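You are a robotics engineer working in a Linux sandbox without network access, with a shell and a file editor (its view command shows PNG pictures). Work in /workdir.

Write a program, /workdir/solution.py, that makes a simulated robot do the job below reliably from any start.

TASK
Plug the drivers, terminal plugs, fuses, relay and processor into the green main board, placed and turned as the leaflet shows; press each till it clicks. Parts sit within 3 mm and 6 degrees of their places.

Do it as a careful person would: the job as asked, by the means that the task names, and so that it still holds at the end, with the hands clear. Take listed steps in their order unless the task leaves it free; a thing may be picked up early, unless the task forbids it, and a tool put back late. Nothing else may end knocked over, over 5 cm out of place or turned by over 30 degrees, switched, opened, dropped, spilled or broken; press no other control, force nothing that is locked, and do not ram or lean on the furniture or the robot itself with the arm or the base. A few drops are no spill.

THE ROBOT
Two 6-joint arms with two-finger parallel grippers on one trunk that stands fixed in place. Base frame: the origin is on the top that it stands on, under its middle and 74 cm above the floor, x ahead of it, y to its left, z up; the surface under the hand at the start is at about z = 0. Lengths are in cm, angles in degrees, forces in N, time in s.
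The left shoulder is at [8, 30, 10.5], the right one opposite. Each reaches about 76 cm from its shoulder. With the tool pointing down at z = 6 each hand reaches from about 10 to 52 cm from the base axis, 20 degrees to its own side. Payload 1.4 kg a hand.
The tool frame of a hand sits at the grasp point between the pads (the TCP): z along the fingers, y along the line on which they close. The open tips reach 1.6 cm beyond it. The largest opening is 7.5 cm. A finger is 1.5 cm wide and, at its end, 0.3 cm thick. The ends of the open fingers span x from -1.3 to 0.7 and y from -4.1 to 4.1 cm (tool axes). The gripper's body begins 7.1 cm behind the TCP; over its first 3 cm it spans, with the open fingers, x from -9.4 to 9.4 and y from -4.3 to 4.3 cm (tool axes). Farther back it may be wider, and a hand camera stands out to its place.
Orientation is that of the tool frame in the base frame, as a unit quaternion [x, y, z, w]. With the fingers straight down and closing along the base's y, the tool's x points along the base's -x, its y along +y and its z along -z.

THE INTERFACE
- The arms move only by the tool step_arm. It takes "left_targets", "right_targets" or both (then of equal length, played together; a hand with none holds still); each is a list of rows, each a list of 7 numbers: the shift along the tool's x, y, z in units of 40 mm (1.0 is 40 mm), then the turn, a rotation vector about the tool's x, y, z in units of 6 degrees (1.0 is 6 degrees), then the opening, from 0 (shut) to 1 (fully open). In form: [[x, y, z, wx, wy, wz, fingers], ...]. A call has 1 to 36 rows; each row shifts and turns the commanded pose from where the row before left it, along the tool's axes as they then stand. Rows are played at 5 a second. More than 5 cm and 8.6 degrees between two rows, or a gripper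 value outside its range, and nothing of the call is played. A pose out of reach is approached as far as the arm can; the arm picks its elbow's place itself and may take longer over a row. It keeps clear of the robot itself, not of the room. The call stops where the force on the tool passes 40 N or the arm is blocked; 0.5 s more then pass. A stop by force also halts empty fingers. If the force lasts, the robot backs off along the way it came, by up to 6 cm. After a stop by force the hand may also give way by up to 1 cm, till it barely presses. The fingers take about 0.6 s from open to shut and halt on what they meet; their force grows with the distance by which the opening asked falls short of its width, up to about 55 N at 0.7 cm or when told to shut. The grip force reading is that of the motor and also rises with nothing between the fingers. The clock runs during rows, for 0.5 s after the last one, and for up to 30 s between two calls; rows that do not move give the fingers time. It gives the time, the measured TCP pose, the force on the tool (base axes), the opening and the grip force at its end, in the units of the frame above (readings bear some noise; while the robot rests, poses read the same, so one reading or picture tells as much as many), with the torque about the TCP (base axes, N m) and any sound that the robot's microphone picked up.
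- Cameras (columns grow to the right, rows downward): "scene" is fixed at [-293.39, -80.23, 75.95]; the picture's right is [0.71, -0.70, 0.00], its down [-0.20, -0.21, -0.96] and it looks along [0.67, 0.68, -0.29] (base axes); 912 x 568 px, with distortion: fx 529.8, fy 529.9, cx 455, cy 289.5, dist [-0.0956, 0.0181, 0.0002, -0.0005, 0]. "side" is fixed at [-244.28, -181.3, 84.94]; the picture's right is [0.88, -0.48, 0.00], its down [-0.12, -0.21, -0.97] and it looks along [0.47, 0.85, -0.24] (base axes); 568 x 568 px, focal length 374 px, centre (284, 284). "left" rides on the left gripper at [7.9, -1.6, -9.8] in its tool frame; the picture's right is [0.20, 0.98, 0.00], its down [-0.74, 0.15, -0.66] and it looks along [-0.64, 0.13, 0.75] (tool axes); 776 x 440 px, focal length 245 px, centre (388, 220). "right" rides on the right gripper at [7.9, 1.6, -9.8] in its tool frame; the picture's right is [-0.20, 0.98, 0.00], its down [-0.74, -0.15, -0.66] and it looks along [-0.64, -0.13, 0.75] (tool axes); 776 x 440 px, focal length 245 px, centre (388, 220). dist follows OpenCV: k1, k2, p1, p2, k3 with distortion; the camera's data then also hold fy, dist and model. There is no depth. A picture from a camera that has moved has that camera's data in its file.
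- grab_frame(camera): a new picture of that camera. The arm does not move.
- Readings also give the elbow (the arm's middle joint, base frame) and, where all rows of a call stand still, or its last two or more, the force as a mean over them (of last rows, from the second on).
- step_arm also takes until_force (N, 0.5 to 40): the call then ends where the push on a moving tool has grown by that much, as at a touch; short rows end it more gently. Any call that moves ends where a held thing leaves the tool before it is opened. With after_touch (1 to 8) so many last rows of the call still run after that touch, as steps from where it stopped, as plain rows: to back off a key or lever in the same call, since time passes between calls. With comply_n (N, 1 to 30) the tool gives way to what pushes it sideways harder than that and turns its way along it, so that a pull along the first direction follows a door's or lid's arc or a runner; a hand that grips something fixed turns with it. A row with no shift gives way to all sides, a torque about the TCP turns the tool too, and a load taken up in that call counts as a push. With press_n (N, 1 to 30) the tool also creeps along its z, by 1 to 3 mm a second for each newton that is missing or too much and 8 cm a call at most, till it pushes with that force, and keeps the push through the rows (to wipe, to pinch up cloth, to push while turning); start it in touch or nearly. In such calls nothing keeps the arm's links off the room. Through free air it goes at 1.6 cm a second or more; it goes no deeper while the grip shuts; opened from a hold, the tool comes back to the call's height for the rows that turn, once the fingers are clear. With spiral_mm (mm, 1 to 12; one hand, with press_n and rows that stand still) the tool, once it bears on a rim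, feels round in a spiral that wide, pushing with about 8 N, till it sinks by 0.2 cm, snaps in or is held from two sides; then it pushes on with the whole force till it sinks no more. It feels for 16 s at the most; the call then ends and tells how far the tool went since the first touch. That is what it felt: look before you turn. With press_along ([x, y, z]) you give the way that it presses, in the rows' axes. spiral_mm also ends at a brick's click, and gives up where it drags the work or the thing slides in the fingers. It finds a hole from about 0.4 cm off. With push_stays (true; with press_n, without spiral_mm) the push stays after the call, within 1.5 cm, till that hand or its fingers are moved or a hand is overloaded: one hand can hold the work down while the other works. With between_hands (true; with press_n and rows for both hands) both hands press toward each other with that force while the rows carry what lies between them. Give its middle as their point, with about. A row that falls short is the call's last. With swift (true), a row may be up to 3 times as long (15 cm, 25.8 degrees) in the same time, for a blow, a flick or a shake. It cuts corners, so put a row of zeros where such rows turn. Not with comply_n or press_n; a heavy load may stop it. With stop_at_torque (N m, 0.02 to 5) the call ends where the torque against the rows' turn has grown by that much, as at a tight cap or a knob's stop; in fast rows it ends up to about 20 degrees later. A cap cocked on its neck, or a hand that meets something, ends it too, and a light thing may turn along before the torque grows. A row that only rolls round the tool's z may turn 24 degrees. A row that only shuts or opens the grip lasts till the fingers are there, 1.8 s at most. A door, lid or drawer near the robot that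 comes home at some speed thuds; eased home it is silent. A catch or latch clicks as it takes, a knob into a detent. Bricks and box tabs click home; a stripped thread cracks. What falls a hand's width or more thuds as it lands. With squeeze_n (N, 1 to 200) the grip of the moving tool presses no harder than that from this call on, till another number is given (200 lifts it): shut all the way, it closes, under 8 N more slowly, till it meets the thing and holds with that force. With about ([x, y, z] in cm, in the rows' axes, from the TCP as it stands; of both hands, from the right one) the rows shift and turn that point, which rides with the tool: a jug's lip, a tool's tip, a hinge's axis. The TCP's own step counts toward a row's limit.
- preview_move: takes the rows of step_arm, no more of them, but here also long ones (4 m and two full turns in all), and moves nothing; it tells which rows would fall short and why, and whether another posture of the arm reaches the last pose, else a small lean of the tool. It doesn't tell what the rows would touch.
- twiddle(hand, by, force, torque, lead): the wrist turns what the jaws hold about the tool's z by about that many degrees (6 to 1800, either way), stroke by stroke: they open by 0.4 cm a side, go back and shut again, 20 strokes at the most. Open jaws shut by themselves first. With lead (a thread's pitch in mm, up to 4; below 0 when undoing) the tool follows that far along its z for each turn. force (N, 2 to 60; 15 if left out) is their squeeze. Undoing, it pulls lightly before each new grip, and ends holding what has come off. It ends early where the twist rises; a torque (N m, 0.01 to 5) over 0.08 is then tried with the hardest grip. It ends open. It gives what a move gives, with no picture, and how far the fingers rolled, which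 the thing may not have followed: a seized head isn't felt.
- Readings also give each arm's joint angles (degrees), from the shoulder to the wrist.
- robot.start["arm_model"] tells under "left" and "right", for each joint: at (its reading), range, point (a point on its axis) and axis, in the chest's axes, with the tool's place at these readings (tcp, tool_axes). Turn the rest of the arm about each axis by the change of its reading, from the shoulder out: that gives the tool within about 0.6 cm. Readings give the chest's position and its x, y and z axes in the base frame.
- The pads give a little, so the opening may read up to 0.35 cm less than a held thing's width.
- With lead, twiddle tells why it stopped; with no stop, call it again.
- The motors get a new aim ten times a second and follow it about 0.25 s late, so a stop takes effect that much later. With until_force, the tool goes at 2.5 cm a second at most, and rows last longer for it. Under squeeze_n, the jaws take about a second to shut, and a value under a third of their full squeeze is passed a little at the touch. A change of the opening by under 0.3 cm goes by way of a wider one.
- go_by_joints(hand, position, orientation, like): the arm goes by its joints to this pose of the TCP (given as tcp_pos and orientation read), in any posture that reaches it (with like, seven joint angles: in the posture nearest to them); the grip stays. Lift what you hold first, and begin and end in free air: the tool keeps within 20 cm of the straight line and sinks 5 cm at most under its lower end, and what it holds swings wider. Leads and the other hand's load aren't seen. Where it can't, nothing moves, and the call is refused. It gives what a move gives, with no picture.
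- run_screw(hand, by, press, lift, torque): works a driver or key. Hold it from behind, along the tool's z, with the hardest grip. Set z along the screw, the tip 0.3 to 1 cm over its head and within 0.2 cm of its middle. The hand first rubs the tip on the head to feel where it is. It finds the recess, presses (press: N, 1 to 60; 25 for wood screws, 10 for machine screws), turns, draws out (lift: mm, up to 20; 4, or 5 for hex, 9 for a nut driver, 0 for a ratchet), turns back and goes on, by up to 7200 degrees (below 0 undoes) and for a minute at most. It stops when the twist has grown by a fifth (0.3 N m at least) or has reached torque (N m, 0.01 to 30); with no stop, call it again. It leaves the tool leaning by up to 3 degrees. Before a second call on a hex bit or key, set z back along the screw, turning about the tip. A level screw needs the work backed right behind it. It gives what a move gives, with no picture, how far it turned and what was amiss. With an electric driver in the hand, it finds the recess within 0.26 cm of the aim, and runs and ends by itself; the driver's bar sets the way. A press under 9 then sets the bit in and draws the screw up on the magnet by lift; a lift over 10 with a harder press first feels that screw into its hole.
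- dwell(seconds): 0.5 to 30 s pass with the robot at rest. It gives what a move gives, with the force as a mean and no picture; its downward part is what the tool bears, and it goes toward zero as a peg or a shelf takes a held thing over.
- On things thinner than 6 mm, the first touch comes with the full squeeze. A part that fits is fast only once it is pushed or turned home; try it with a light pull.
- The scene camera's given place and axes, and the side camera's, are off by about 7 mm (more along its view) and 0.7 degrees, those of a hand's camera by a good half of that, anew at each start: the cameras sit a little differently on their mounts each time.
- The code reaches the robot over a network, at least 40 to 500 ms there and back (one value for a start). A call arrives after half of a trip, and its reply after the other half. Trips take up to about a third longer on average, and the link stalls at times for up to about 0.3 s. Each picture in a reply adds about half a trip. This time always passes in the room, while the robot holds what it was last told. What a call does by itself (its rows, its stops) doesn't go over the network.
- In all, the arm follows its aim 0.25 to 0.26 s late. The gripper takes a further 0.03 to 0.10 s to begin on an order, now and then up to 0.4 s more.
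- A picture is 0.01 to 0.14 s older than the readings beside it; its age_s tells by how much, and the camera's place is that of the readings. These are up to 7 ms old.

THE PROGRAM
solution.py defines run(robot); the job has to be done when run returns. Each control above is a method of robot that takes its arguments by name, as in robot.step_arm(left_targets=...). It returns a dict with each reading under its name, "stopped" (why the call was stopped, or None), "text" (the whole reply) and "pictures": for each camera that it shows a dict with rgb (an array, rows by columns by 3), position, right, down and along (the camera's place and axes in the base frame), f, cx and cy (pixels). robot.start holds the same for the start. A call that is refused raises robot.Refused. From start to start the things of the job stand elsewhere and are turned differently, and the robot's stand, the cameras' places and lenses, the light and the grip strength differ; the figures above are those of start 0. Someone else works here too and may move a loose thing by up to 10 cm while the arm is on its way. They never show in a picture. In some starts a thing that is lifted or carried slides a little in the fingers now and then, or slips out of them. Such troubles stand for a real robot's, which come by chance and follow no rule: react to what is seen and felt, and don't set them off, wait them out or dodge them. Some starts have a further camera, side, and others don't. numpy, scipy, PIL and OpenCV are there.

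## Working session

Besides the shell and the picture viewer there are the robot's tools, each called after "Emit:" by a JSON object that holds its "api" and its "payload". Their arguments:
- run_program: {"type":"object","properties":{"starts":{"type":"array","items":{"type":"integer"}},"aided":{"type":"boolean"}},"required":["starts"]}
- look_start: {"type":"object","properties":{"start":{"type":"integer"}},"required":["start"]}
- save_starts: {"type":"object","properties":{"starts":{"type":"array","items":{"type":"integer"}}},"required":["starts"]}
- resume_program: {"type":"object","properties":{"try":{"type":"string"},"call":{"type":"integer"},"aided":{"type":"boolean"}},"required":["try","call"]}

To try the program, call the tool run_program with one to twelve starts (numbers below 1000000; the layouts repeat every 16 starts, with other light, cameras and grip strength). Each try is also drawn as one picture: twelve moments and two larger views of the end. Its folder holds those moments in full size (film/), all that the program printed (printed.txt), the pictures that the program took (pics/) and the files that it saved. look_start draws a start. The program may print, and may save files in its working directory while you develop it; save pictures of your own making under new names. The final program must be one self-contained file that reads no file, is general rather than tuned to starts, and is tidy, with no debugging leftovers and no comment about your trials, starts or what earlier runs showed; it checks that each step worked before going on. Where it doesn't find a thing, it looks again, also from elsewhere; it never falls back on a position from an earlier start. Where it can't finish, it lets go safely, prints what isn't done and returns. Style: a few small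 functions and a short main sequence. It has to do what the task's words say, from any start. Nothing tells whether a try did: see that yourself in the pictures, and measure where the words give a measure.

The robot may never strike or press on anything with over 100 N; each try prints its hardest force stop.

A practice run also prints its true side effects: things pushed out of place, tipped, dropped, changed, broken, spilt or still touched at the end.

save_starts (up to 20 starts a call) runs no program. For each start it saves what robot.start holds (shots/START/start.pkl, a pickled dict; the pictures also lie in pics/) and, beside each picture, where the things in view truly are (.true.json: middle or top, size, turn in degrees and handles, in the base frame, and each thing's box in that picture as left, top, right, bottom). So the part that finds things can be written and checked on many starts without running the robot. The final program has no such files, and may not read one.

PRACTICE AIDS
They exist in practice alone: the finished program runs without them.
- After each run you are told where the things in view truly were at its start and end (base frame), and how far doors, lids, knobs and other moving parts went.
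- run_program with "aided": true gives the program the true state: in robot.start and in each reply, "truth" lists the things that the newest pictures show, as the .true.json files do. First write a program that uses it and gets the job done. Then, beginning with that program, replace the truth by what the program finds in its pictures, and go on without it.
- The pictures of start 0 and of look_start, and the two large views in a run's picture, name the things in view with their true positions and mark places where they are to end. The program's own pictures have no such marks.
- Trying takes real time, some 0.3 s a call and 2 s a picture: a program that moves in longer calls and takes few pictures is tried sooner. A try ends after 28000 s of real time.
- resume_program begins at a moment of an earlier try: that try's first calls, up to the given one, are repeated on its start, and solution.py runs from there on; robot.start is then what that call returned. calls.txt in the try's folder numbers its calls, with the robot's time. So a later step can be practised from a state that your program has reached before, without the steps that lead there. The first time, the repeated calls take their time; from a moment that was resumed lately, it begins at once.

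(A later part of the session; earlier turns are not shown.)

```bash
cd /workdir && cat fake.py && wc -l src/*
```

```text
"""fake.py RUN_N [events]: smoke test of solution.py in a kinematic world drawn by its own renderer. events: drop=call board=call"""
import lib
from lib import *
d=state(sys.argv[1].replace('_','_start'),min(pickle.load(open(f"runs/{sys.argv[1].replace('_','_start')}/states.pkl",'rb'))));EV=dict((a.split('=')[0],int(a.split('=')[1])) for a in sys.argv[2:])
COL=dict(red=(200,40,40),orange=(240,120,30),yellow=(230,200,40),green=(50,170,60),blue=(40,80,200),purple=(80,50,120),black=(25,25,25),slate=(50,50,55),plate=(90,90,90),metal=(190,190,190),white=(230,230,230),gold=(150,120,40),wood=(110,90,50),pcb=(30,80,50),teal=(80,115,130),table=(150,150,150),paper=(220,220,220))
LUT=np.array([np.array(COL[p])*s for p in PAINTS for s in(.6,.8,1)]+[(150,150,150)])
class Fake:
    class Refused(Exception): pass
    def __init__(s):
        s.start=pickle.load(open(f"shots/{int(sys.argv[1].split('_')[1])%16}/start.pkl",'rb'));s.r={k:v for k,v in s.start.items() if k!='pictures'};s.arms={h:Arm(s,h) for h in('left','right')};s.n=0;s.held=None;s.snapped=False
        s.board=Thing(*d['board'][:2]);s.big=[Thing(*t[:2]) for t in d['lists']['trays']];s.parts=[grounded(Thing(*t[:2]),Relief(s.big)) for t in d['lists']['loose']]
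    def reply(s,h,text=''):
        a=s.arms[h];s.n+=1;s.r.update({h+'_tcp_pos':a.aim[:3,3].tolist(),h+'_orientation':Rotation.from_matrix(a.aim[:3,:3]).as_quat().tolist(),'text':text,'stopped':None});a.reply=s.r;return dict(s.r,pictures={})
    def go_by_joints(s,hand,position,orientation): return s.reply(hand)
    def step_arm(s,**k):
        h=list(k)[0].split('_')[0];a=s.arms[h];text='';assert len(k[h+'_targets'])<=36
        for row in k[h+'_targets']:
            assert np.linalg.norm(row[:3])<1.25 and np.linalg.norm(row[3:6])<1.43 and 0<=row[6]<=1,row
            w=row[6]*7.5
            if w>0: s.held=None
            elif not s.held and s.r[h+'_grip_width']>0:
                p=min(s.parts,key=lambda p:np.linalg.norm(p.middle-a.tool()[:3,3]));q=Thing(p.kind,inverse(a.tool())@p.pose)
                if np.linalg.norm(q.middle-[0,0,1.3])<1.8: s.held=p,squared(q);s.snapped=False
            a.aim=a.aim@from_vector(np.array(row[:6])*[4,4,4,6,6,6]);s.r['t']+=.2;s.r[h+'_grip_width']=np.ptp(s.held[1].corners[0,:,1]) if s.held else w
            if s.held:
                p=s.held[0];p.pose=a.tool(a.solve(a.aim))@s.held[1].pose
                for _,x,y in SOCKETS:
                    if distance(p.pose,s.board.pose@shift(x,y,SEAT))<.3 and s.snapped is False: text='heard: snap';s.snapped=shift(x,y,SEAT)@spin('z',90*round(heading((inverse(s.board.pose)@p.pose)[:3,0])/90))
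                if s.snapped is not False: p.pose=s.board.pose@s.snapped;p.seat=s.snapped
        r=s.reply(h,text)
        if s.held and s.snapped is not False:
            aim=a.aim;a.aim=a.links(a.posture(s.held[0].pose@inverse(s.held[1].pose)))[5];r=s.reply(h,text);a.aim=aim
        elif s.held and s.n>EV.get('drop',1e9): del EV['drop'];p=s.held[0];p.pose=shift(*p.middle[:2]+[1,2])@layings(p.kind)[0][1];s.held=None;r[h+'_grip_width']=s.r[h+'_grip_width']=0;r['stopped']='it fell'
        if s.n>EV.get('board',1e9):
            del EV['board'];s.board.pose=shift(3,-4)@s.board.pose@spin('z',8)
            for p in s.parts: p.pose=s.board.pose@p.seat if hasattr(p,'seat') else p.pose
        return r
    def grab_frame(s,camera):
        a=s.arms[camera];c=a.reading()@a.given_mount;rgb=np.uint8(blur(np.float32(LUT[render([s.board,*s.big,*s.parts],a.tool()@a.mount())[1]]),.8))
        return dict(text='',pictures={camera:dict(rgb=rgb,position=c[:3,3],right=c[:3,0],down=c[:3,1],along=c[:3,2])})
G={};exec(compile(open('solution.py').read(),'/workdir/solution.py','exec'),G);F=Fake();os.makedirs('runs/000_start0',exist_ok=True);os.chdir('runs/000_start0')
if 'only' in EV: G['assemble']=lambda b:[G['fill'](b,SOCKETS[i]) for i in (0,12,15)]
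G['run'](F)
   70 src/dev.py
   56 src/kin0.py
  105 src/s1_geom.py
  136 src/s2_models.py
  212 src/s3_arm.py
  357 src/s4_vision.py
  263 src/s5_plan.py
  196 src/s6_scene.py
  369 src/s7_job.py
   95 src/vis0.py
 1859 total
```

```bash
cd /workdir && export OMP_NUM_THREADS=1 && sed -i 's/def go_by_joints(s,hand,position,orientation):/def go_by_joints(s,hand,position,orientation,like=None):/' fake.py && cat src/s3_arm.py && cat src/dev.py
```

```text
# ---------------------------------------------------------------- the arm

JOINT_LOW = np.array([-140, -80, 22, -86, 5, -116])
JOINT_HIGH = np.array([140, 112, 165, 86, 175, 116])
JOINT_GIVE = np.degrees(.01 / np.array([80, 80, 80, 10, 10, 10]))  # per N cm
UPPER_ARM, FOREARM, WRIST = 26.4, np.array([24.5, 6.]), 7.4
FLANGE = DOWN @ shift(4.4, 0, 16.62)
FULL_OPENING = 7.5
# Cross sections of a finger from its tip back: z, least x, greatest x, thickness.
FINGER = np.array([(1.6, -.55, .55, .25), (.5, -1.4, .6, .55), (-.7, -2.3, .65, .9), (-2, -3.4, .7, 1.4),
                   (-3.3, -4.6, .8, 1.9), (-5.1, -6.8, .85, 2.45), (-6.9, -9.5, .9, 2.45)])
# Boxes in the left tool's frame that the robot keeps off itself: middle, half size, growth with the opening.
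HAND_BULK = np.array([(-4.2, 0, -6.1, 4.3, 4.2, .6, .19), (8.6, -1.7, -11.1, .4, .7, .5, 0),
                      (-4.3, 0, -15, .6, 2, 6, 0), (-1.1, 0, -2.6, 1.4, 0, 2.2, .5)])
# What the readings miss: joint offsets, joint sag per cm of lever, the camera's mount, the arm's foot.
USUAL_ERRORS = np.r_[[0] * 6, 0, .01, .003, .04, .05, 0, [0] * 6, 0, 0, -.1, 0, -1, 0]
ERROR_SPREAD = np.r_[.1, .7, .7, 2.5, 2.5, 2.5, 0, .007, .01, .02, .02, .02, [.4] * 3, [.35] * 3, 0, 0, .2, .4, .5, 0]


def finger_points(width):
    """Corners of both fingers in the tool frame, by finger and cross section."""
    return np.array([[[(x, side * (width / 2 + y), z) for x in (x0, x1) for y in (0, thick)]
                      for z, x0, x1, thick in FINGER] for side in (-1, 1)])


class Arm:
    """One arm: its kinematics as read and as calibrated, and its moves."""

    def __init__(self, robot, name):
        self.robot, self.name, self.reply = robot, name, robot.start
        self.side = 1 if name == 'left' else -1
        self.foot = np.array([6., 30. * self.side, 10.5])
        self.aim, self.balks, self.opening = self.reading(), 1, FULL_OPENING
        self.given_mount = inverse(self.aim) @ camera_pose(robot.start['pictures'][name])
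        self.errors, self.droop, self.held = USUAL_ERRORS, 0, None
        self.clicks, self.regrips, self.mishaps = 0, 0, []

    def reading(self):
        pose = shift(*self.reply[self.name + '_tcp_pos'])
        pose[:3, :3] = Rotation.from_quat(self.reply[self.name + '_orientation']).as_matrix()
        return pose

    def width(self):
        return self.reply[self.name + '_grip_width']

    def push(self):
        return self.reply[self.name + '_ft_force'][2]

    def joints(self):
        return self.solve(self.reading())

    def mount(self):
        return self.given_mount @ from_vector(self.errors[12:18])

    def links(self, q):
        """The frames of the six links as read; the last is the tool."""
        a, b, c, d, e, f = np.moveaxis(q, -1, 0)
        frames = [shift(*self.foot) @ spin('z', -self.side * a)]
        for step in (shift(2) @ spin('y', b), shift(z=UPPER_ARM) @ spin('y', c - 90),
                     shift(FOREARM[0], 0, FOREARM[1]) @ spin('y', d - 90),
                     shift(z=-WRIST) @ spin('x', self.side * (e - 90)), spin('z', self.side * f) @ FLANGE):
            frames.append(frames[-1] @ step)
        return frames

    def solve(self, pose):
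        """The joint angles at which the tool reads this pose; beyond reach the elbow comes out straight."""
        wrist = shift(*-self.foot) @ pose @ inverse(FLANGE)
        turn = heading(wrist[..., :3, 3])
        m = spin('z', -turn) @ wrist
        pitch, lean = np.arctan2(m[..., 0, 2], m[..., 2, 2]), np.arcsin(np.clip(-m[..., 1, 2], -1, 1))
        x, z = m[..., 0, 3] - 2 + WRIST * np.sin(pitch), m[..., 2, 3] + WRIST * np.cos(pitch)
        fore = np.hypot(*FOREARM)
        bend = np.arccos(np.clip((x * x + z * z - UPPER_ARM ** 2 - fore ** 2) / (2 * UPPER_ARM * fore), -1, 1))
        shoulder = np.degrees(np.arctan2(x, z) - np.arctan2(fore * np.sin(bend), UPPER_ARM + fore * np.cos(bend)))
        elbow = np.degrees(bend) + heading(FOREARM)
        return np.stack([-self.side * turn, shoulder, elbow, np.degrees(pitch) - shoulder - elbow + 180,
                         90 + self.side * np.degrees(lean), self.side * heading(m[..., 1, 1::-1])], -1)

    def deflection(self, q):
        """By how much the joints truly stand off their readings."""
        frames = self.links(q)
        hand = carry(frames[5], [(-4.4, 0, -9)])[..., 0, :]
        levers = [np.cross(hand - frame[..., :3, 3], frame[..., :3, axis])[..., 2]
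                  for frame, axis in zip(frames, (2, 1, 1, 1, 0, 2))]
        return self.errors[:6] + self.errors[6:12] * np.stack(levers, -1) * [0, 1, 1, 1, self.side, self.side]

    def tool(self, q=None):
        """Where the tool truly is at these joint readings, or now."""
        q = self.joints() if q is None else q
        return self.stance() @ self.links(q + self.deflection(q))[5]

    def stance(self):
        return shift(*self.foot) @ from_vector(self.errors[18:]) @ shift(*-self.foot)

    def posture(self, pose):
        """The joint readings at which the tool truly has this pose."""
        q = self.solve(inverse(self.stance()) @ pose)
        return q - self.deflection(q)

    def leeway(self, pose):
        """Degrees left to the nearest joint stop at this pose; below 0 it is out of reach."""
        q = self.posture(pose)
        return np.minimum(q - JOINT_LOW, JOINT_HIGH - q).min(-1) - 10 * np.maximum(distance(self.tool(q), pose) - .2, 0)

    def hand(self, width):
        """Points on the fingertips, and points on the rest of the hand, in the tool frame."""
        fingers = finger_points(0)
        fingers = np.concatenate([fingers, (fingers[:, 1:] + fingers[:, :-1]) / 2], 1)
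        fingers = np.concatenate([fingers, (fingers[:, :, :2] + fingers[:, :, 2:]) / 2], 2).reshape(-1, 3)
        camera = carry(self.mount(), list(product((-1.4, 0, 1.4), (-1, 0, 1), (-2.2, 0))))
        housing = [*product(np.linspace(-9.6, 1, 6), (-4.5, 4.5), (-6.3, -9.2)), *product([1], (-2.2, 0, 2.2), [-6.3]),
                   *product([-9.5], np.linspace(-4.5, 4.5, 5), [-5.2]), *product((-7, -1.8), (-2.6, 2.6), (-13, -17, -21))]
        shut = np.array([*fingers, *camera, *housing])
        sides = np.repeat([(0, -1, 0), (0, 1, 0), (0, 0, 0)], [len(fingers) // 2] * 2 + [len(shut) - len(fingers)], 0)
        points, tips = shut + np.multiply.outer(width / 2, sides), shut[:, 2] > -1.5
        return points[..., tips, :], points[..., ~tips, :]

    def outline(self, tool, width):
        """The same in the base frame, with the wrist."""
        tips, rest = self.hand(width)
        wrist = carry(self.links(self.solve(tool))[3], list(product((-3, 4, 10), (-3, 3), (-10, 0))))
        return carry(tool, tips), np.concatenate([carry(tool, rest), wrist], -2)

    def elbow_room(self, q, width):
        """By how much the robot would let the hand come nearer to the arm's shoulder and the rail under it."""
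        frames = self.links(q)
        rail = self.foot + [(1.3, y, -6) for y in np.linspace(-7.7, 7.7, 7)]
        body = np.concatenate([carry(inverse(frames[5]) @ frames[0], [(2, 0, 0)]), carry(inverse(frames[5]), rail)], -2)
        sizes = HAND_BULK[:, 3:6] + np.multiply.outer(width, HAND_BULK[None, :, 6:] * [0, 1, 0])
        outside = np.maximum(np.abs(body[..., None, :] * [1, self.side, 1] - HAND_BULK[:, :3]) - sizes, 0)
        return (np.linalg.norm(outside, axis=-1).min(-1) - np.r_[5.7, [3.9] * len(rail)]).min(-1)

    def play(self, poses):
        """Commands these poses (as read), each in one row if a row can go that far."""
        steps = []
        for start, end in zip([self.aim, *poses], poses):
            count = int(max(distance(start, end) / 4.7, angle_between(start, end) / 8.3)) + 1
            steps += [nudge(start, gap(start, end) * (i + 1) / count) for i in range(count)]
        for first in range(0, len(steps), 36):
            aims = [self.aim, *steps[first:first + 36]]
            rows = [np.r_[gap(np.eye(4), inverse(start) @ end) / [4, 4, 4, 6, 6, 6], self.opening / FULL_OPENING].tolist()
                    for start, end in zip(aims, aims[1:])]
            self.reply, self.aim = self.robot.step_arm(**{self.name + '_targets': rows}), aims[-1]
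            self.clicks += 'snap' in self.reply['text'] or 'click' in self.reply['text']
            short = re.search(r'out of reach.*?row (\d+)', self.reply['text'])
            if self.reply['stopped'] or short:
                self.aim = self.reading() if self.reply['stopped'] else aims[int(short[1]) - 1]
                self.balks += 1
                self.fail(self.reply['stopped'] or 'the arm fell short')

    def fail(self, reason):
        """Gives a step up, and shuns the present pose in the next plans."""
        self.mishaps.append(self.tool())
        raise Setback(reason)

    def lag(self):
        return self.solve(self.aim) - self.joints()

    def anchor(self):
        """In free air, makes the commanded pose known again if the robot has not played all rows as given."""
        if self.balks or np.abs(self.lag()).max() > .9:
            with suppress(self.robot.Refused):
                self.reply = self.robot.go_by_joints(
                    hand=self.name, position=self.aim[:3, 3].tolist(), like=list(self.reply[self.name + '_joint angles']),
                    orientation=Rotation.from_matrix(self.aim[:3, :3]).as_quat().tolist())
                self.balks = 0

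    def spaced(self, postures, stride):
        """Poses (as read) along straight joint moves through the postures, a row apart."""
        line = np.vstack([np.linspace(a, b, 30) for a, b in zip(postures, postures[1:])])
        poses = self.links(line)[5]
        rows = np.maximum(distance(poses[1:], poses[:-1]) / stride, angle_between(poses[1:], poses[:-1]) / 8)
        rows = np.r_[0, np.cumsum(np.maximum(rows, np.abs(np.diff(line, axis=0)).max(1) / 14))]
        marks = np.linspace(0, rows[-1], int(rows[-1]) + 2)[1:]
        return list(self.links(np.stack([np.interp(marks, rows, joint) for joint in line.T], 1))[5])

    def follow(self, *legs, stride=4.):
        """Moves through runs of postures, without cutting the corners between the runs."""
        starts = [self.solve(self.aim)] + [leg[-1] for leg in legs]
        self.play([pose for start, leg in zip(starts, legs) for pose in self.spaced([start, *leg], stride)])

    def slide(self, pose, stride=1.5):
        """A short straight move to a true pose."""
        start = self.tool(self.solve(self.aim))
        self.follow([self.posture(nudge(start, gap(start, pose) * share)) for share in (.3, .7, 1)], stride=stride)

    def settle(self, pose, within):
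        """Brings the tool exactly to a true pose nearby; a fading quiver frees the joints from their friction."""
        target = pose
        for _ in range(3):
            quiver = np.outer([0, .5, -.45, .4, -.35, .25, 0], [1, 1, -1, 1, 1, 1])
            self.play(self.links(np.clip(self.posture(target) + quiver, JOINT_LOW, JOINT_HIGH))[5])
            self.droop = self.lag()
            if distance(self.tool(), pose) < within:
                return
            target = nudge(target, .8 * np.clip(gap(self.tool(), pose), -.8, .8))

    def braced(self, poses, spot, forces):
        """The postures to command so that the tool, at these true poses, bears straight down on a spot with these
        forces: they run ahead by as much as each joint gives, so that the hand does not tilt."""
        q = self.posture(poses)
        heights = carry(self.tool(q[:, None] + np.eye(7, 6) / 10) @ inverse(poses)[:, None], [spot])[..., 0, 2]
        return q - np.c_[forces] * np.degrees(heights[:, :6] - heights[:, 6:]) * 10 * JOINT_GIVE

    def bear(self, poses, spot, forces):
        self.play(self.links(np.clip(self.braced(poses, spot, forces) + self.droop, JOINT_LOW, JOINT_HIGH))[5])

    def grip(self, opening):
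        self.opening = min(opening, FULL_OPENING)
        self.play([self.aim])

import pickle, time, traceback, builtins
np.set_printoptions(precision=2,suppress=True,linewidth=200)
TRUTH={};REC=[];LOG=[]
def log(*a):
    LOG.append(f'[{len(REC)+BASE}] '+' '.join(str(np.round(x,2)) if isinstance(x,(float,np.floating)) else str(x) for x in a))
    open('log.txt','a').write(LOG[-1]+'\n')
T0=time.time();LIMIT=globals().get('LIMIT',4500)
NAMES={'driver':'motor driver','plug':'terminal plug','fuse':'plug-in fuse','relay':'power relay','processor':'processor module'}
def describe(bench,part):
    s=f'{part.kind} at {part.middle} r {np.linalg.norm((part.middle-bench.arm.foot)[:2]):.0f} up {part.pose[2,:3]} yaw {heading(part.pose[:3,0]):.0f} sh {part.share:.2f} cv {part.cover:.2f}'
    T=[t for t in TRUTH.get('all',[]) if t['name']==NAMES[part.kind.split()[-1]]]
    if T and 'board' in TRUTH:
        b=TRUTH['board'];P=Thing(part.kind,shift(*b['centre'][:2])@spin('z',b['yaw'])@inverse(bench.board.pose)@part.pose);t=min(T[::-1],key=lambda t:np.linalg.norm(P.middle-t['centre'])-2*any(t is u for u in TRUTH['now']))
        per=180 if ' ' in part.kind else 360
        s+=f" | d {P.middle-t['centre']} tilt {np.degrees(np.arccos(np.clip(P.pose[2,2],-1,1))):.0f}/{t['tilt']} dyaw {(heading(P.pose[:3,0])-t['yaw']+per/2)%per-per/2:.0f}"
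    return s
def in_hand(bench,part):
    return describe(bench,replace(part,pose=bench.arm.tool()@part.pose)).split('|')[-1].split(']')[-1]
def verdict(bench):
    if 'board' not in TRUTH: return ''
    TRUTH['all']=[];S=[]
    for _ in range(2): S.append(bench.look_at(carry(bench.board.pose,BOARD_POINTS),24,S))
    b=TRUTH['board'];B=shift(*b['centre'][:2])@spin('z',b['yaw']);bad=[]
    for i,(k,x,y) in enumerate(SOCKETS):
        m=Thing(k,B@shift(x,y,SEAT)).middle;per=180 if ' ' in k else 360
        if not any(t['name']==NAMES[k.split()[-1]] and np.abs(m-t['centre']).max()<.3 and abs((t['yaw']-b['yaw']+per/2)%per-per/2)<5 for t in TRUTH['all']): bad.append(i+1)
    return f' bad {bad} '
def note(tr):
    TRUTH['now']=tr;TRUTH['all']=(TRUTH.get('all',[])+tr)[-400:]
    for t in tr:
        if 'main' in t['name']: TRUTH['board']=t
class Recorder:
    def __init__(s,robot):
        s.robot=robot;s.start=robot.start;s.Refused=robot.Refused
    def __getattr__(s,name):
        def call(**kw):
            if time.time()-T0>LIMIT: raise TimeoutError('dev limit')
            try: r=getattr(s.robot,name)(**kw)
            except s.Refused as e:
                REC.append((name,kw,{'refused':str(e)}));log('REFUSED',name,e);raise
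            c={k:v for k,v in r.items() if k!='pictures'}
            c['pictures']={k:{a:b for a,b in p.items() if a!='rgb'} for k,p in r['pictures'].items()}
            REC.append((name,kw,c))
            if r.get('truth'): note(r['truth'])
            extra=[l for l in r['text'].splitlines() if not l.startswith(('t:','left_','right_','chest','taken','left joints','right joints','stops so far'))]
            if extra: log('SAYS',' | '.join(extra))
            return r
        return call
STATES={}
def checkpoint(bench,**extra):
    a=bench.arm;pack=lambda T:[(t.kind,t.pose,t.share,t.cover,0.,t.boxes) for t in T]
    STATES[len(REC)+BASE]=pickle.dumps(dict(arm={k:v for k,v in vars(a).items() if k not in('robot','reply','held')},held=pack([a.held])[0] if a.held else None,lost=bench.lost_at,reply={k:v for k,v in a.reply.items() if k!='pictures'},white=bench.white,empty=bench.empty,
        lists={k:pack(getattr(bench,k)) for k in('body','leaflets','trays','loose')},board=pack([bench.board])[0],truth=TRUTH,extra=extra,chance=CHANCE.bit_generator.state))
    return f'checkpoint {len(REC)+BASE} t={a.reply["t"]}'
def restore(robot,blob):
    d=pickle.loads(blob);a=Arm.__new__(Arm);vars(a).update(d['arm']);a.robot=robot;a.reply=d['reply'];b=Bench.__new__(Bench);b.arm=a;b.white=d['white'];b.empty=d['empty'];b.board=Thing(*d['board'])
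    for k,v in d['lists'].items(): setattr(b,k,[Thing(*t[:4]) for t in v])
    a.held=Thing(*d['held'][:4]) if d.get('held') else None;b.lost_at=d.get('lost');vars(a).setdefault('clicks',0);vars(a).setdefault('mishaps',[]);vars(a).setdefault('regrips',0);vars(a).setdefault('droop',0);vars(a).setdefault('balks',1)
    TRUTH.update(d['truth']);lookouts(a);CHANCE.bit_generator.state=d['chance'];return b,d['extra']
BASE=globals().get('BASE',0)
_run=run
def run(robot):
    t=time.time()
    try: _run(Recorder(robot))
    except Exception: log(traceback.format_exc());print(LOG[-1].splitlines()[-1])
    finally:
        st={k:v for k,v in robot.start.items() if k!='pictures'};st['pictures']={k:{a:b for a,b in p.items() if a!='rgb'} for k,p in robot.start['pictures'].items()}
        pickle.dump((st,REC),open('rec.pkl','wb'));pickle.dump(STATES,open('states.pkl','wb'));open('log.txt','w').write('\n'.join(LOG)+'\n')
        print('real %.0f s, cpu %.0f s'%(time.time()-t,time.process_time()))
```

```bash
cd /workdir && cat src/s7_job.py
```

```text
# ---------------------------------------------------------------- handling a part

EMPTY = .3


def grounded(part, relief):
    """The part exactly at rest on the table or a tray, if it nearly is so."""
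    ups = rests(part.kind) @ part.pose[:3, :3].T
    tilt = np.degrees(np.cross(ups[ups[:, 2].argmax()], (0, 0, 1)))
    level = replace(part, pose=shift(*part.middle) @ from_vector(np.r_[0, 0, 0, tilt]) @ shift(*-part.middle) @ part.pose)
    rise = min(part.middle[2] - relief.room(part.middle[None], relief.fine)[0], 1) - level.corners[..., 2].min()
    if np.linalg.norm(tilt) < 8 and abs(rise) < .5:
        return replace(level, pose=shift(z=rise) @ level.pose)
    return replace(part, pose=shift(z=max(-part.corners[..., 2].min(), 0)) @ part.pose)


def squared(held):
    """The part turned and shifted as flat jaws do it."""
    axis = np.abs(held.pose[1, :3]).argmax()
    tilt = np.degrees(np.arcsin(np.cross(held.pose[:3, axis] * np.sign(held.pose[1, axis]), (0, 1, 0))))
    return Thing(held.kind, shift(*held.middle * [1, 0, 1]) @ from_vector(np.r_[0, 0, 0, tilt]) @ shift(*-held.middle) @ held.pose)


def in_fingers(shot, held, slide=None):
    """How the part sits in the tool frame. One picture tells little about its pitch and its distance, so the
    pitch is kept firmly, and the distance too unless the part is taken to have slid by some length."""
    view, along_view = copy(shot), spin('y', 38) @ shift(*-held.middle)
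    view.camera = along_view @ shot.arm.mount()
    centred = Thing(held.kind, shift(slide or 0) @ along_view @ squared(held).pose @ shift(z=held.size[2] / 2),
                    boxes=held.boxes - np.array([0, 0, 1, 0, 0, 1, 0]) * held.size[2] / 2)
    seen = fit([view], centred, (4, 3, 2, 1.5, 1, 1, .7, .7), stiffness=(1, 60, 80 if slide is None else 8, 1, 1, 1))
    return Thing(held.kind, inverse(along_view) @ seen.pose @ shift(z=-held.size[2] / 2), seen.share)


def check_hold(bench, shot):
    """Makes sure that the part is still in the fingers, and follows it if it has slid or turned there."""
    arm, held, tool = bench.arm, bench.arm.held, bench.arm.tool(shot.joints)
    if arm.width() < EMPTY:
        arm.fail('the fingers hold nothing')
    seen = in_fingers(shot, held)
    moved = np.linalg.norm(np.cross(seen.middle - held.middle, arm.mount()[:3, 2]))
    log('hold', seen.middle - held.middle, 'moved', moved, 'share', seen.share, 'width', arm.width(), in_hand(bench, seen))
    if seen.share > .3 and (moved > .07 or not held.share):
        arm.held = seen
    if seen.share < .45 or moved > .2:
        slid = max((in_fingers(shot, held, slide) for slide in (-.8, -.4, 0, .4, .8)), key=lambda part: part.share)
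        log('hold slid', slid.middle - held.middle, slid.share)
        if slid.share > max(seen.share + .1, .5):
            arm.held = seen = slid
    if seen.share < .35:
        anew = recognise([shot], bench.things(), held.kind, carry(tool, [held.middle])[0])
        turned = in_fingers(shot, replace(anew, pose=inverse(tool) @ anew.pose))
        log('hold anew', turned.middle - held.middle, gap(held.pose, turned.pose)[3:], turned.share)
        if turned.share > .5 and turned.pose[:3, 2] @ held.pose[:3, 2] < .93:
            arm.held = turned
            raise Setback('the part has turned in the fingers')


def lift(arm, height):
    arm.follow(raised(arm, np.tile(arm.joints(), (4, 1)), np.linspace(.25, 1, 4) * height), stride=1.5)


def hover(bench, pose, height=3.5):
    travel(bench.arm, bench.relief(), raised(bench.arm, bench.arm.posture(pose)[None], height)[0])


def lower(arm, pose, height=.3):
    arm.follow(raised(arm, np.tile(arm.posture(pose), (4, 1)), np.array([3, 2, 1, height])), stride=1.)


def last_look(bench, shot, part):
    """The part as the hand sees it from just above."""
    seen = fit([shot.facing(part.middle)], Thing(part.kind, part.pose), (4, 3, 2, 1.5, 1, 1, .7), bench.things(part),
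               stiffness=(1, 1, 30, .5, .5, .02))
    log('last look', gap(part.pose, seen.pose), describe(bench, seen))
    if seen.share < .35 * part.share or distance(seen.pose, part.pose) > 1.2:
        bench.lost_at = part.middle
        bench.arm.fail('the part is no longer where it was')
    return seen


def trays_match(bench, shot, part):
    """How well the trays, lying where they did, match the picture round a part."""
    window = shot.window(part, 130)
    usable = np.float32(crop(shot.open, window) > grow(np.uint8(render([part], shot.camera, window)[1] >= 0), 4))
    both = np.float32(np.dstack([render(bench.trays, shot.camera, window)[1] // 3 == PAINT['teal'], crop(shot.likeness('teal'), window)]))
    drawn, seen = (smooth(both, usable, 3) - smooth(both, usable, 16))[usable > 0].T
    log('trays', (drawn @ seen + 40) / (np.linalg.norm(drawn) * np.linalg.norm(seen) + 40), drawn @ drawn, seen @ seen)
    return (drawn @ seen + 40) / (np.linalg.norm(drawn) * np.linalg.norm(seen) + 40)


def prise(bench, gripped):
    """Levers a caught part out by tipping it over sideways, as far as the hand has room."""
    arm, part = bench.arm, gripped @ bench.arm.held.pose
    hinge = shift(*part[:3, 3]) @ spin('z', heading(gripped[:3, 1]))
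    tipped = hinge @ spin('y', np.arange(-70, 71, 5)) @ inverse(hinge) @ part
    tipped = shift(z=part[2, 3] - carry(tipped, corners(arm.held.boxes).reshape(-1, 3))[..., 2].min(1)) @ tipped
    poses = tipped @ inverse(arm.held.pose)
    arm.slide(poses[np.argmin(hindrance(arm, bench.relief(), shift(z=.8) @ poses, arm.width()) + 60 * np.abs(tipped[:, 2, 2]))])
    log('prised', gap(gripped, arm.tool()), arm.reply[arm.name + '_ft_force'], arm.width())


def draw_out(bench, on_tray):
    """Lifts the part just gripped. If its tray comes up with it, sets both down again and frees the part."""
    arm = bench.arm
    for first in (True, False):
        gripped = arm.tool()
        lift(arm, 5)
        shot = bench.snap()
        if not on_tray or trays_match(bench, shot, replace(arm.held, pose=arm.tool() @ arm.held.pose)) > .42:
            return check_hold(bench, shot)
        lower(arm, gripped, 0)
        if first:
            prise(bench, gripped)
    bench.loose.append(Thing(arm.held.kind, gripped @ arm.held.pose))
    let_go(arm, 2)
    raise Setback('the part is caught in its tray')


def pick(bench, part, pose, opening):
    arm = bench.arm
    arm.opening = opening
    hover(bench, pose)
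    shot = bench.snap()
    seen = last_look(bench, shot, part)
    on_tray = bench.follow_trays(shot, seen)
    pose = shift(*(seen.middle - part.middle)) @ pose
    lower(arm, pose)
    arm.settle(pose, .15)
    log('at grip', gap(pose, arm.tool()))
    if distance(pose, arm.tool()) > .7:
        arm.fail('something is in the way of the fingers')
    arm.held = squared(Thing(part.kind, inverse(arm.tool()) @ seen.pose))
    bench.loose.remove(part)
    arm.grip(0)
    draw_out(bench, on_tray and trays_match(bench, shot, seen) > .55)


def drag(bench, part, start, end):
    arm = bench.arm
    arm.opening = 0
    hover(bench, start)
    lower(arm, start, 0)
    arm.slide(end, .5)
    lift(arm, 4)
    arm.mishaps.append(start)
    part.pose, part.share = shift(*gap(start, end)[:3] / 2) @ part.pose, 0


def search(bench, kind):
    """Looks for a part that has gone astray: where it was lost, all over the table, then closely on the board."""
    if bench.lost_at is not None:
        point, bench.lost_at = np.r_[bench.lost_at[:2], 1.5], None
        bench.inspect(point, 13, 3)
    if not bench.parts(kind):
        bench.resurvey([bench.sight_board()])
    for x in (-9, 0, 9):
        if not bench.parts(kind):
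            bench.inspect(carry(bench.board.pose, [(x, 0, 2)])[0], 11)
    if not bench.parts(kind):
        raise Setback(f'no {kind} is in sight')


def plan_pick(bench, part, socket):
    outlook = bench.outlook(part, socket)
    part.pose = grounded(part, outlook.relief).pose
    return plan_grip(bench.arm, bench.relief(), part, outlook)


def close_look(bench, part):
    """The part as it shows from nearby. If someone has moved it, other things may have moved too."""
    bench.inspect(part.middle, 7)
    near = [other for other in bench.parts(part.kind) if np.linalg.norm(other.middle - part.middle) < (2.5 if part.share else 7)]
    if near:
        return min(near, key=lambda other: np.linalg.norm(other.middle - part.middle))
    if part.share:
        bench.resurvey([bench.sight_board()])
    else:
        bench.lost_at = part.middle
    raise Setback('the part is no longer where it was')


def fetch(bench, socket):
    """Takes the handiest part for a socket; else drags it to a better place, or takes away what is in the way."""
    bench.arm.opening = FULL_OPENING
    search(bench, socket[0])
    part = close_look(bench, min(bench.parts(socket[0]), key=lambda part: plan_pick(bench, part, socket)[0]))
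    _, risk, pose, opening = plan_pick(bench, part, socket)
    if risk < RISKY:
        return pick(bench, part, pose, opening)
    cost, start, end = plan_drag(bench.arm, bench.relief(part), part)
    if cost < min(risk + 20, IMPOSSIBLE):
        return drag(bench, part, start, end)
    for other in sorted(bench.loose, key=lambda other: np.linalg.norm(other.middle - part.middle)):
        _, risk, pose, opening = plan_pick(bench, other, socket)
        if risk < IMPOSSIBLE and np.linalg.norm(other.middle - part.middle) < 12:
            return pick(bench, other, pose, opening)
    bench.arm.mishaps = []
    raise Setback('the fingers cannot get at the part')


def let_go(arm, slack):
    arm.grip(arm.width() + slack)
    arm.held = None
    lift(arm, 4)


def lay_down(bench, socket):
    arm = bench.arm
    pose = plan_rest(arm, free_spots(arm, bench.relief(), bench.things()), bench.outlook(arm.held, socket))
    hover(bench, pose @ inverse(arm.held.pose))
    check_hold(bench, bench.snap())
    target = pose @ inverse(arm.held.pose)
    lower(arm, target, .5)
    arm.settle(shift(z=.05) @ target, .3)
    bench.loose.append(Thing(arm.held.kind, pose))
    arm.regrips += 1
    let_go(arm, 2)
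    log('laid', describe(bench, bench.loose[-1]))


# ---------------------------------------------------------------- plugging a part in

def best_seat(bench, socket):
    """The pose, in the board's frame, in which the held part can be plugged in; None if there is none."""
    arm, seats = bench.arm, bench.seats(socket)
    cost = seating_cost(arm, bench.relief(), seats, inverse(arm.held.pose)[None], arm.width(), .1)[:, 0]
    square = any(-.25 < width - arm.width() < .5 for width in np.ptp(arm.held.corners[[0, 2 % len(arm.held.boxes)], :, 1], axis=1))
    log('seat', cost, square, arm.posture(seats[cost.argmin()] @ inverse(arm.held.pose)).round())
    return inverse(bench.board.pose) @ seats[cost.argmin()] if square and cost.min() < 40 else None


def sight_socket(bench, place):
    """The tool's pose with the part seated, from one picture of both."""
    arm, shot = bench.arm, bench.snap()
    check_hold(bench, shot)
    part = replace(arm.held, pose=arm.tool(shot.joints) @ arm.held.pose)
    board = find_board(shot, bench.board, [part])
    if not board or distance(board.pose @ place, bench.board.pose @ place) > 1.5:
        arm.mishaps.append(arm.tool())
        bench.sight_board()
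        raise Setback('the main board has moved')
    log('sight', gap(place, inverse(board.pose) @ part.pose), board.share, describe(bench, replace(part, pose=bench.board.pose @ inverse(board.pose) @ part.pose)).split('|')[-1])
    return board.pose @ place @ inverse(arm.held.pose)


def line_up(bench, place):
    """Brings the part's tongue just over its socket; gives the tool's pose with the part seated."""
    arm, seated = bench.arm, sight_socket(bench, place)
    for _ in range(3):
        arm.settle(shift(z=TONGUE + .5) @ seated, .15)
        seated = sight_socket(bench, place)
        if distance(arm.tool(), shift(z=TONGUE + .5) @ seated) < .35:
            break
    return seated


def press(arm, seated, radius):
    """Sets the tongue on the socket, circles till it has found the mouth, and presses till the part clicks."""
    clicks, tongue = arm.clicks, (seated @ arm.held.pose)[:3, 3]
    radii = np.r_[0, 0, 0, 0, np.linspace(.25, radius, int(20 * radius)), .3, 0]
    height = np.maximum(TONGUE + .25 - .2 * np.arange(len(radii)), TONGUE - .25)
    circles = shift(*radii * spin('z', 52 * np.arange(len(radii)))[:, :2, 0].T, height)
    with suppress(Setback):
        arm.bear(circles @ seated, tongue, np.clip(np.arange(len(radii)) - 1, 0, 2.5))
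        for force in (5, 10, 15, 20):
            clicked = arm.clicks > clicks
            arm.bear(shift(z=[0, 0, -.1]) @ seated, tongue, force + np.array([-3, -1.5, 0]))
            log('press', force, arm.reply[arm.name + '_ft_force'], gap(seated, arm.tool()))
            if clicked:
                break
    arm.play([nudge(arm.aim, gap(arm.aim, arm.reading()) * share) for share in (.5, 1, 1)])
    return arm.clicks > clicks


def plug_in(bench, socket, place):
    """Presses the held part into its socket; if it will not click, lays it down to be gripped anew."""
    arm = bench.arm
    hover(bench, bench.board.pose @ place @ inverse(arm.held.pose))
    for radius in (.55, 1.1):
        if press(arm, line_up(bench, place), radius):
            bench.loose.append(Thing(socket[0], bench.seats(socket)[0]))
            let_go(arm, 1.2)
            return check_seat(bench, socket, bench.loose[-1])
        lift(arm, 2.5)
    arm.mishaps.append(arm.tool())
    check_hold(bench, bench.snap())
    return lay_down(bench, socket)


def check_seat(bench, socket, part):
    """Counts a socket as filled if pictures from above show the part in it, turned the right way."""
    kind, x, y = socket
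    bench.arm.opening, shots, votes = FULL_OPENING, [], 0
    for _ in range(3):
        shots.append(bench.look_at(around(part.middle, 2), 13, shots))
        board = find_board(shots[-1], bench.board, [part]) or bench.board
        seat = board.pose @ shift(x, y, SEAT)
        view = [shots[-1].facing(Thing(kind, seat).middle)]
        seen = fit(view, Thing(kind, seat), (1.5, 1, .7), [board], stiffness=(20, 20, 20, .1, .1, .1))
        fits = [fit(view, Thing(kind, seen.pose @ turn), [.7], [board]) for turn in likenesses(kind)]
        log('check', [(round(f.share, 2), round(f.cover, 2)) for f in fits], gap(seat, seen.pose), describe(bench, part).split('|')[-1])
        votes += np.array([merit(turned) for turned in fits])
        if seen.share > .3 and distance(seen.pose, seat) < .3 and all(votes[0] > votes[1:] + .02 * (3 - len(shots))):
            bench.loose.remove(part)
            bench.empty.remove(socket)
            bench.board.boxes = np.vstack([bench.board.boxes, part.boxes + [x, y, SEAT, x, y, SEAT, 0]])
            return
    raise Setback('the part does not sit right')


# ---------------------------------------------------------------- the job

STEPS, PATIENCE = 24, 7000


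def next_step(bench, socket):
    arm = bench.arm
    if arm.held and arm.balks:
        arm.grip(0)
    if arm.held and arm.width() < EMPTY:
        arm.held, bench.lost_at = None, arm.tool()[:3, 3]
    if not bench.white:
        bench.survey()
    elif not arm.held:
        fetch(bench, socket)
    elif arm.held.kind == socket[0] and (place := best_seat(bench, socket)) is not None:
        plug_in(bench, socket, place)
    else:
        lay_down(bench, socket)


def fill(bench, socket):
    """Works on one socket till its part is in, or too many steps have been spent on it."""
    bench.arm.mishaps, bench.arm.regrips = [], 0
    for _ in range(STEPS):
        if socket not in bench.empty or bench.arm.reply['t'] > PATIENCE:
            return
        try:
            log(checkpoint(bench), socket)
            next_step(bench, socket)
        except (Setback, bench.arm.robot.Refused) as setback:
            log('SETBACK', setback)
            bench.troubles[socket] = setback


def finish(bench):
    """Lays down what is still held, draws the hand clear and tells what is left undone."""
    arm = bench.arm
    with suppress(Setback, arm.robot.Refused):
        if arm.held:
            lay_down(bench, bench.empty[0])
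        arm.follow(raised(arm, arm.joints()[None], max(14 - arm.tool()[2, 3], 0)))
    for socket in bench.empty:
        print(f'Not done: the {socket[0]} for socket {SOCKETS.index(socket) + 1};', bench.troubles.get(socket, 'it did not go in'))
    print(f'{len(SOCKETS) - len(bench.empty)} of {len(SOCKETS)} parts are plugged in.')
    log('RESULT', verdict(bench))


def run(robot):
    idle, arm = sorted((Arm(robot, name) for name in ('left', 'right')), key=lambda arm: first_glimpse(arm)[1])
    with suppress(Setback):
        idle.follow(raised(idle, idle.joints()[None], 0, min(0, 21 - np.linalg.norm((idle.aim[:3, 3] - idle.foot)[:2]))))
    bench = Bench(arm, idle)
    for socket in 3 * SOCKETS:
        fill(bench, socket)
    finish(bench)
```

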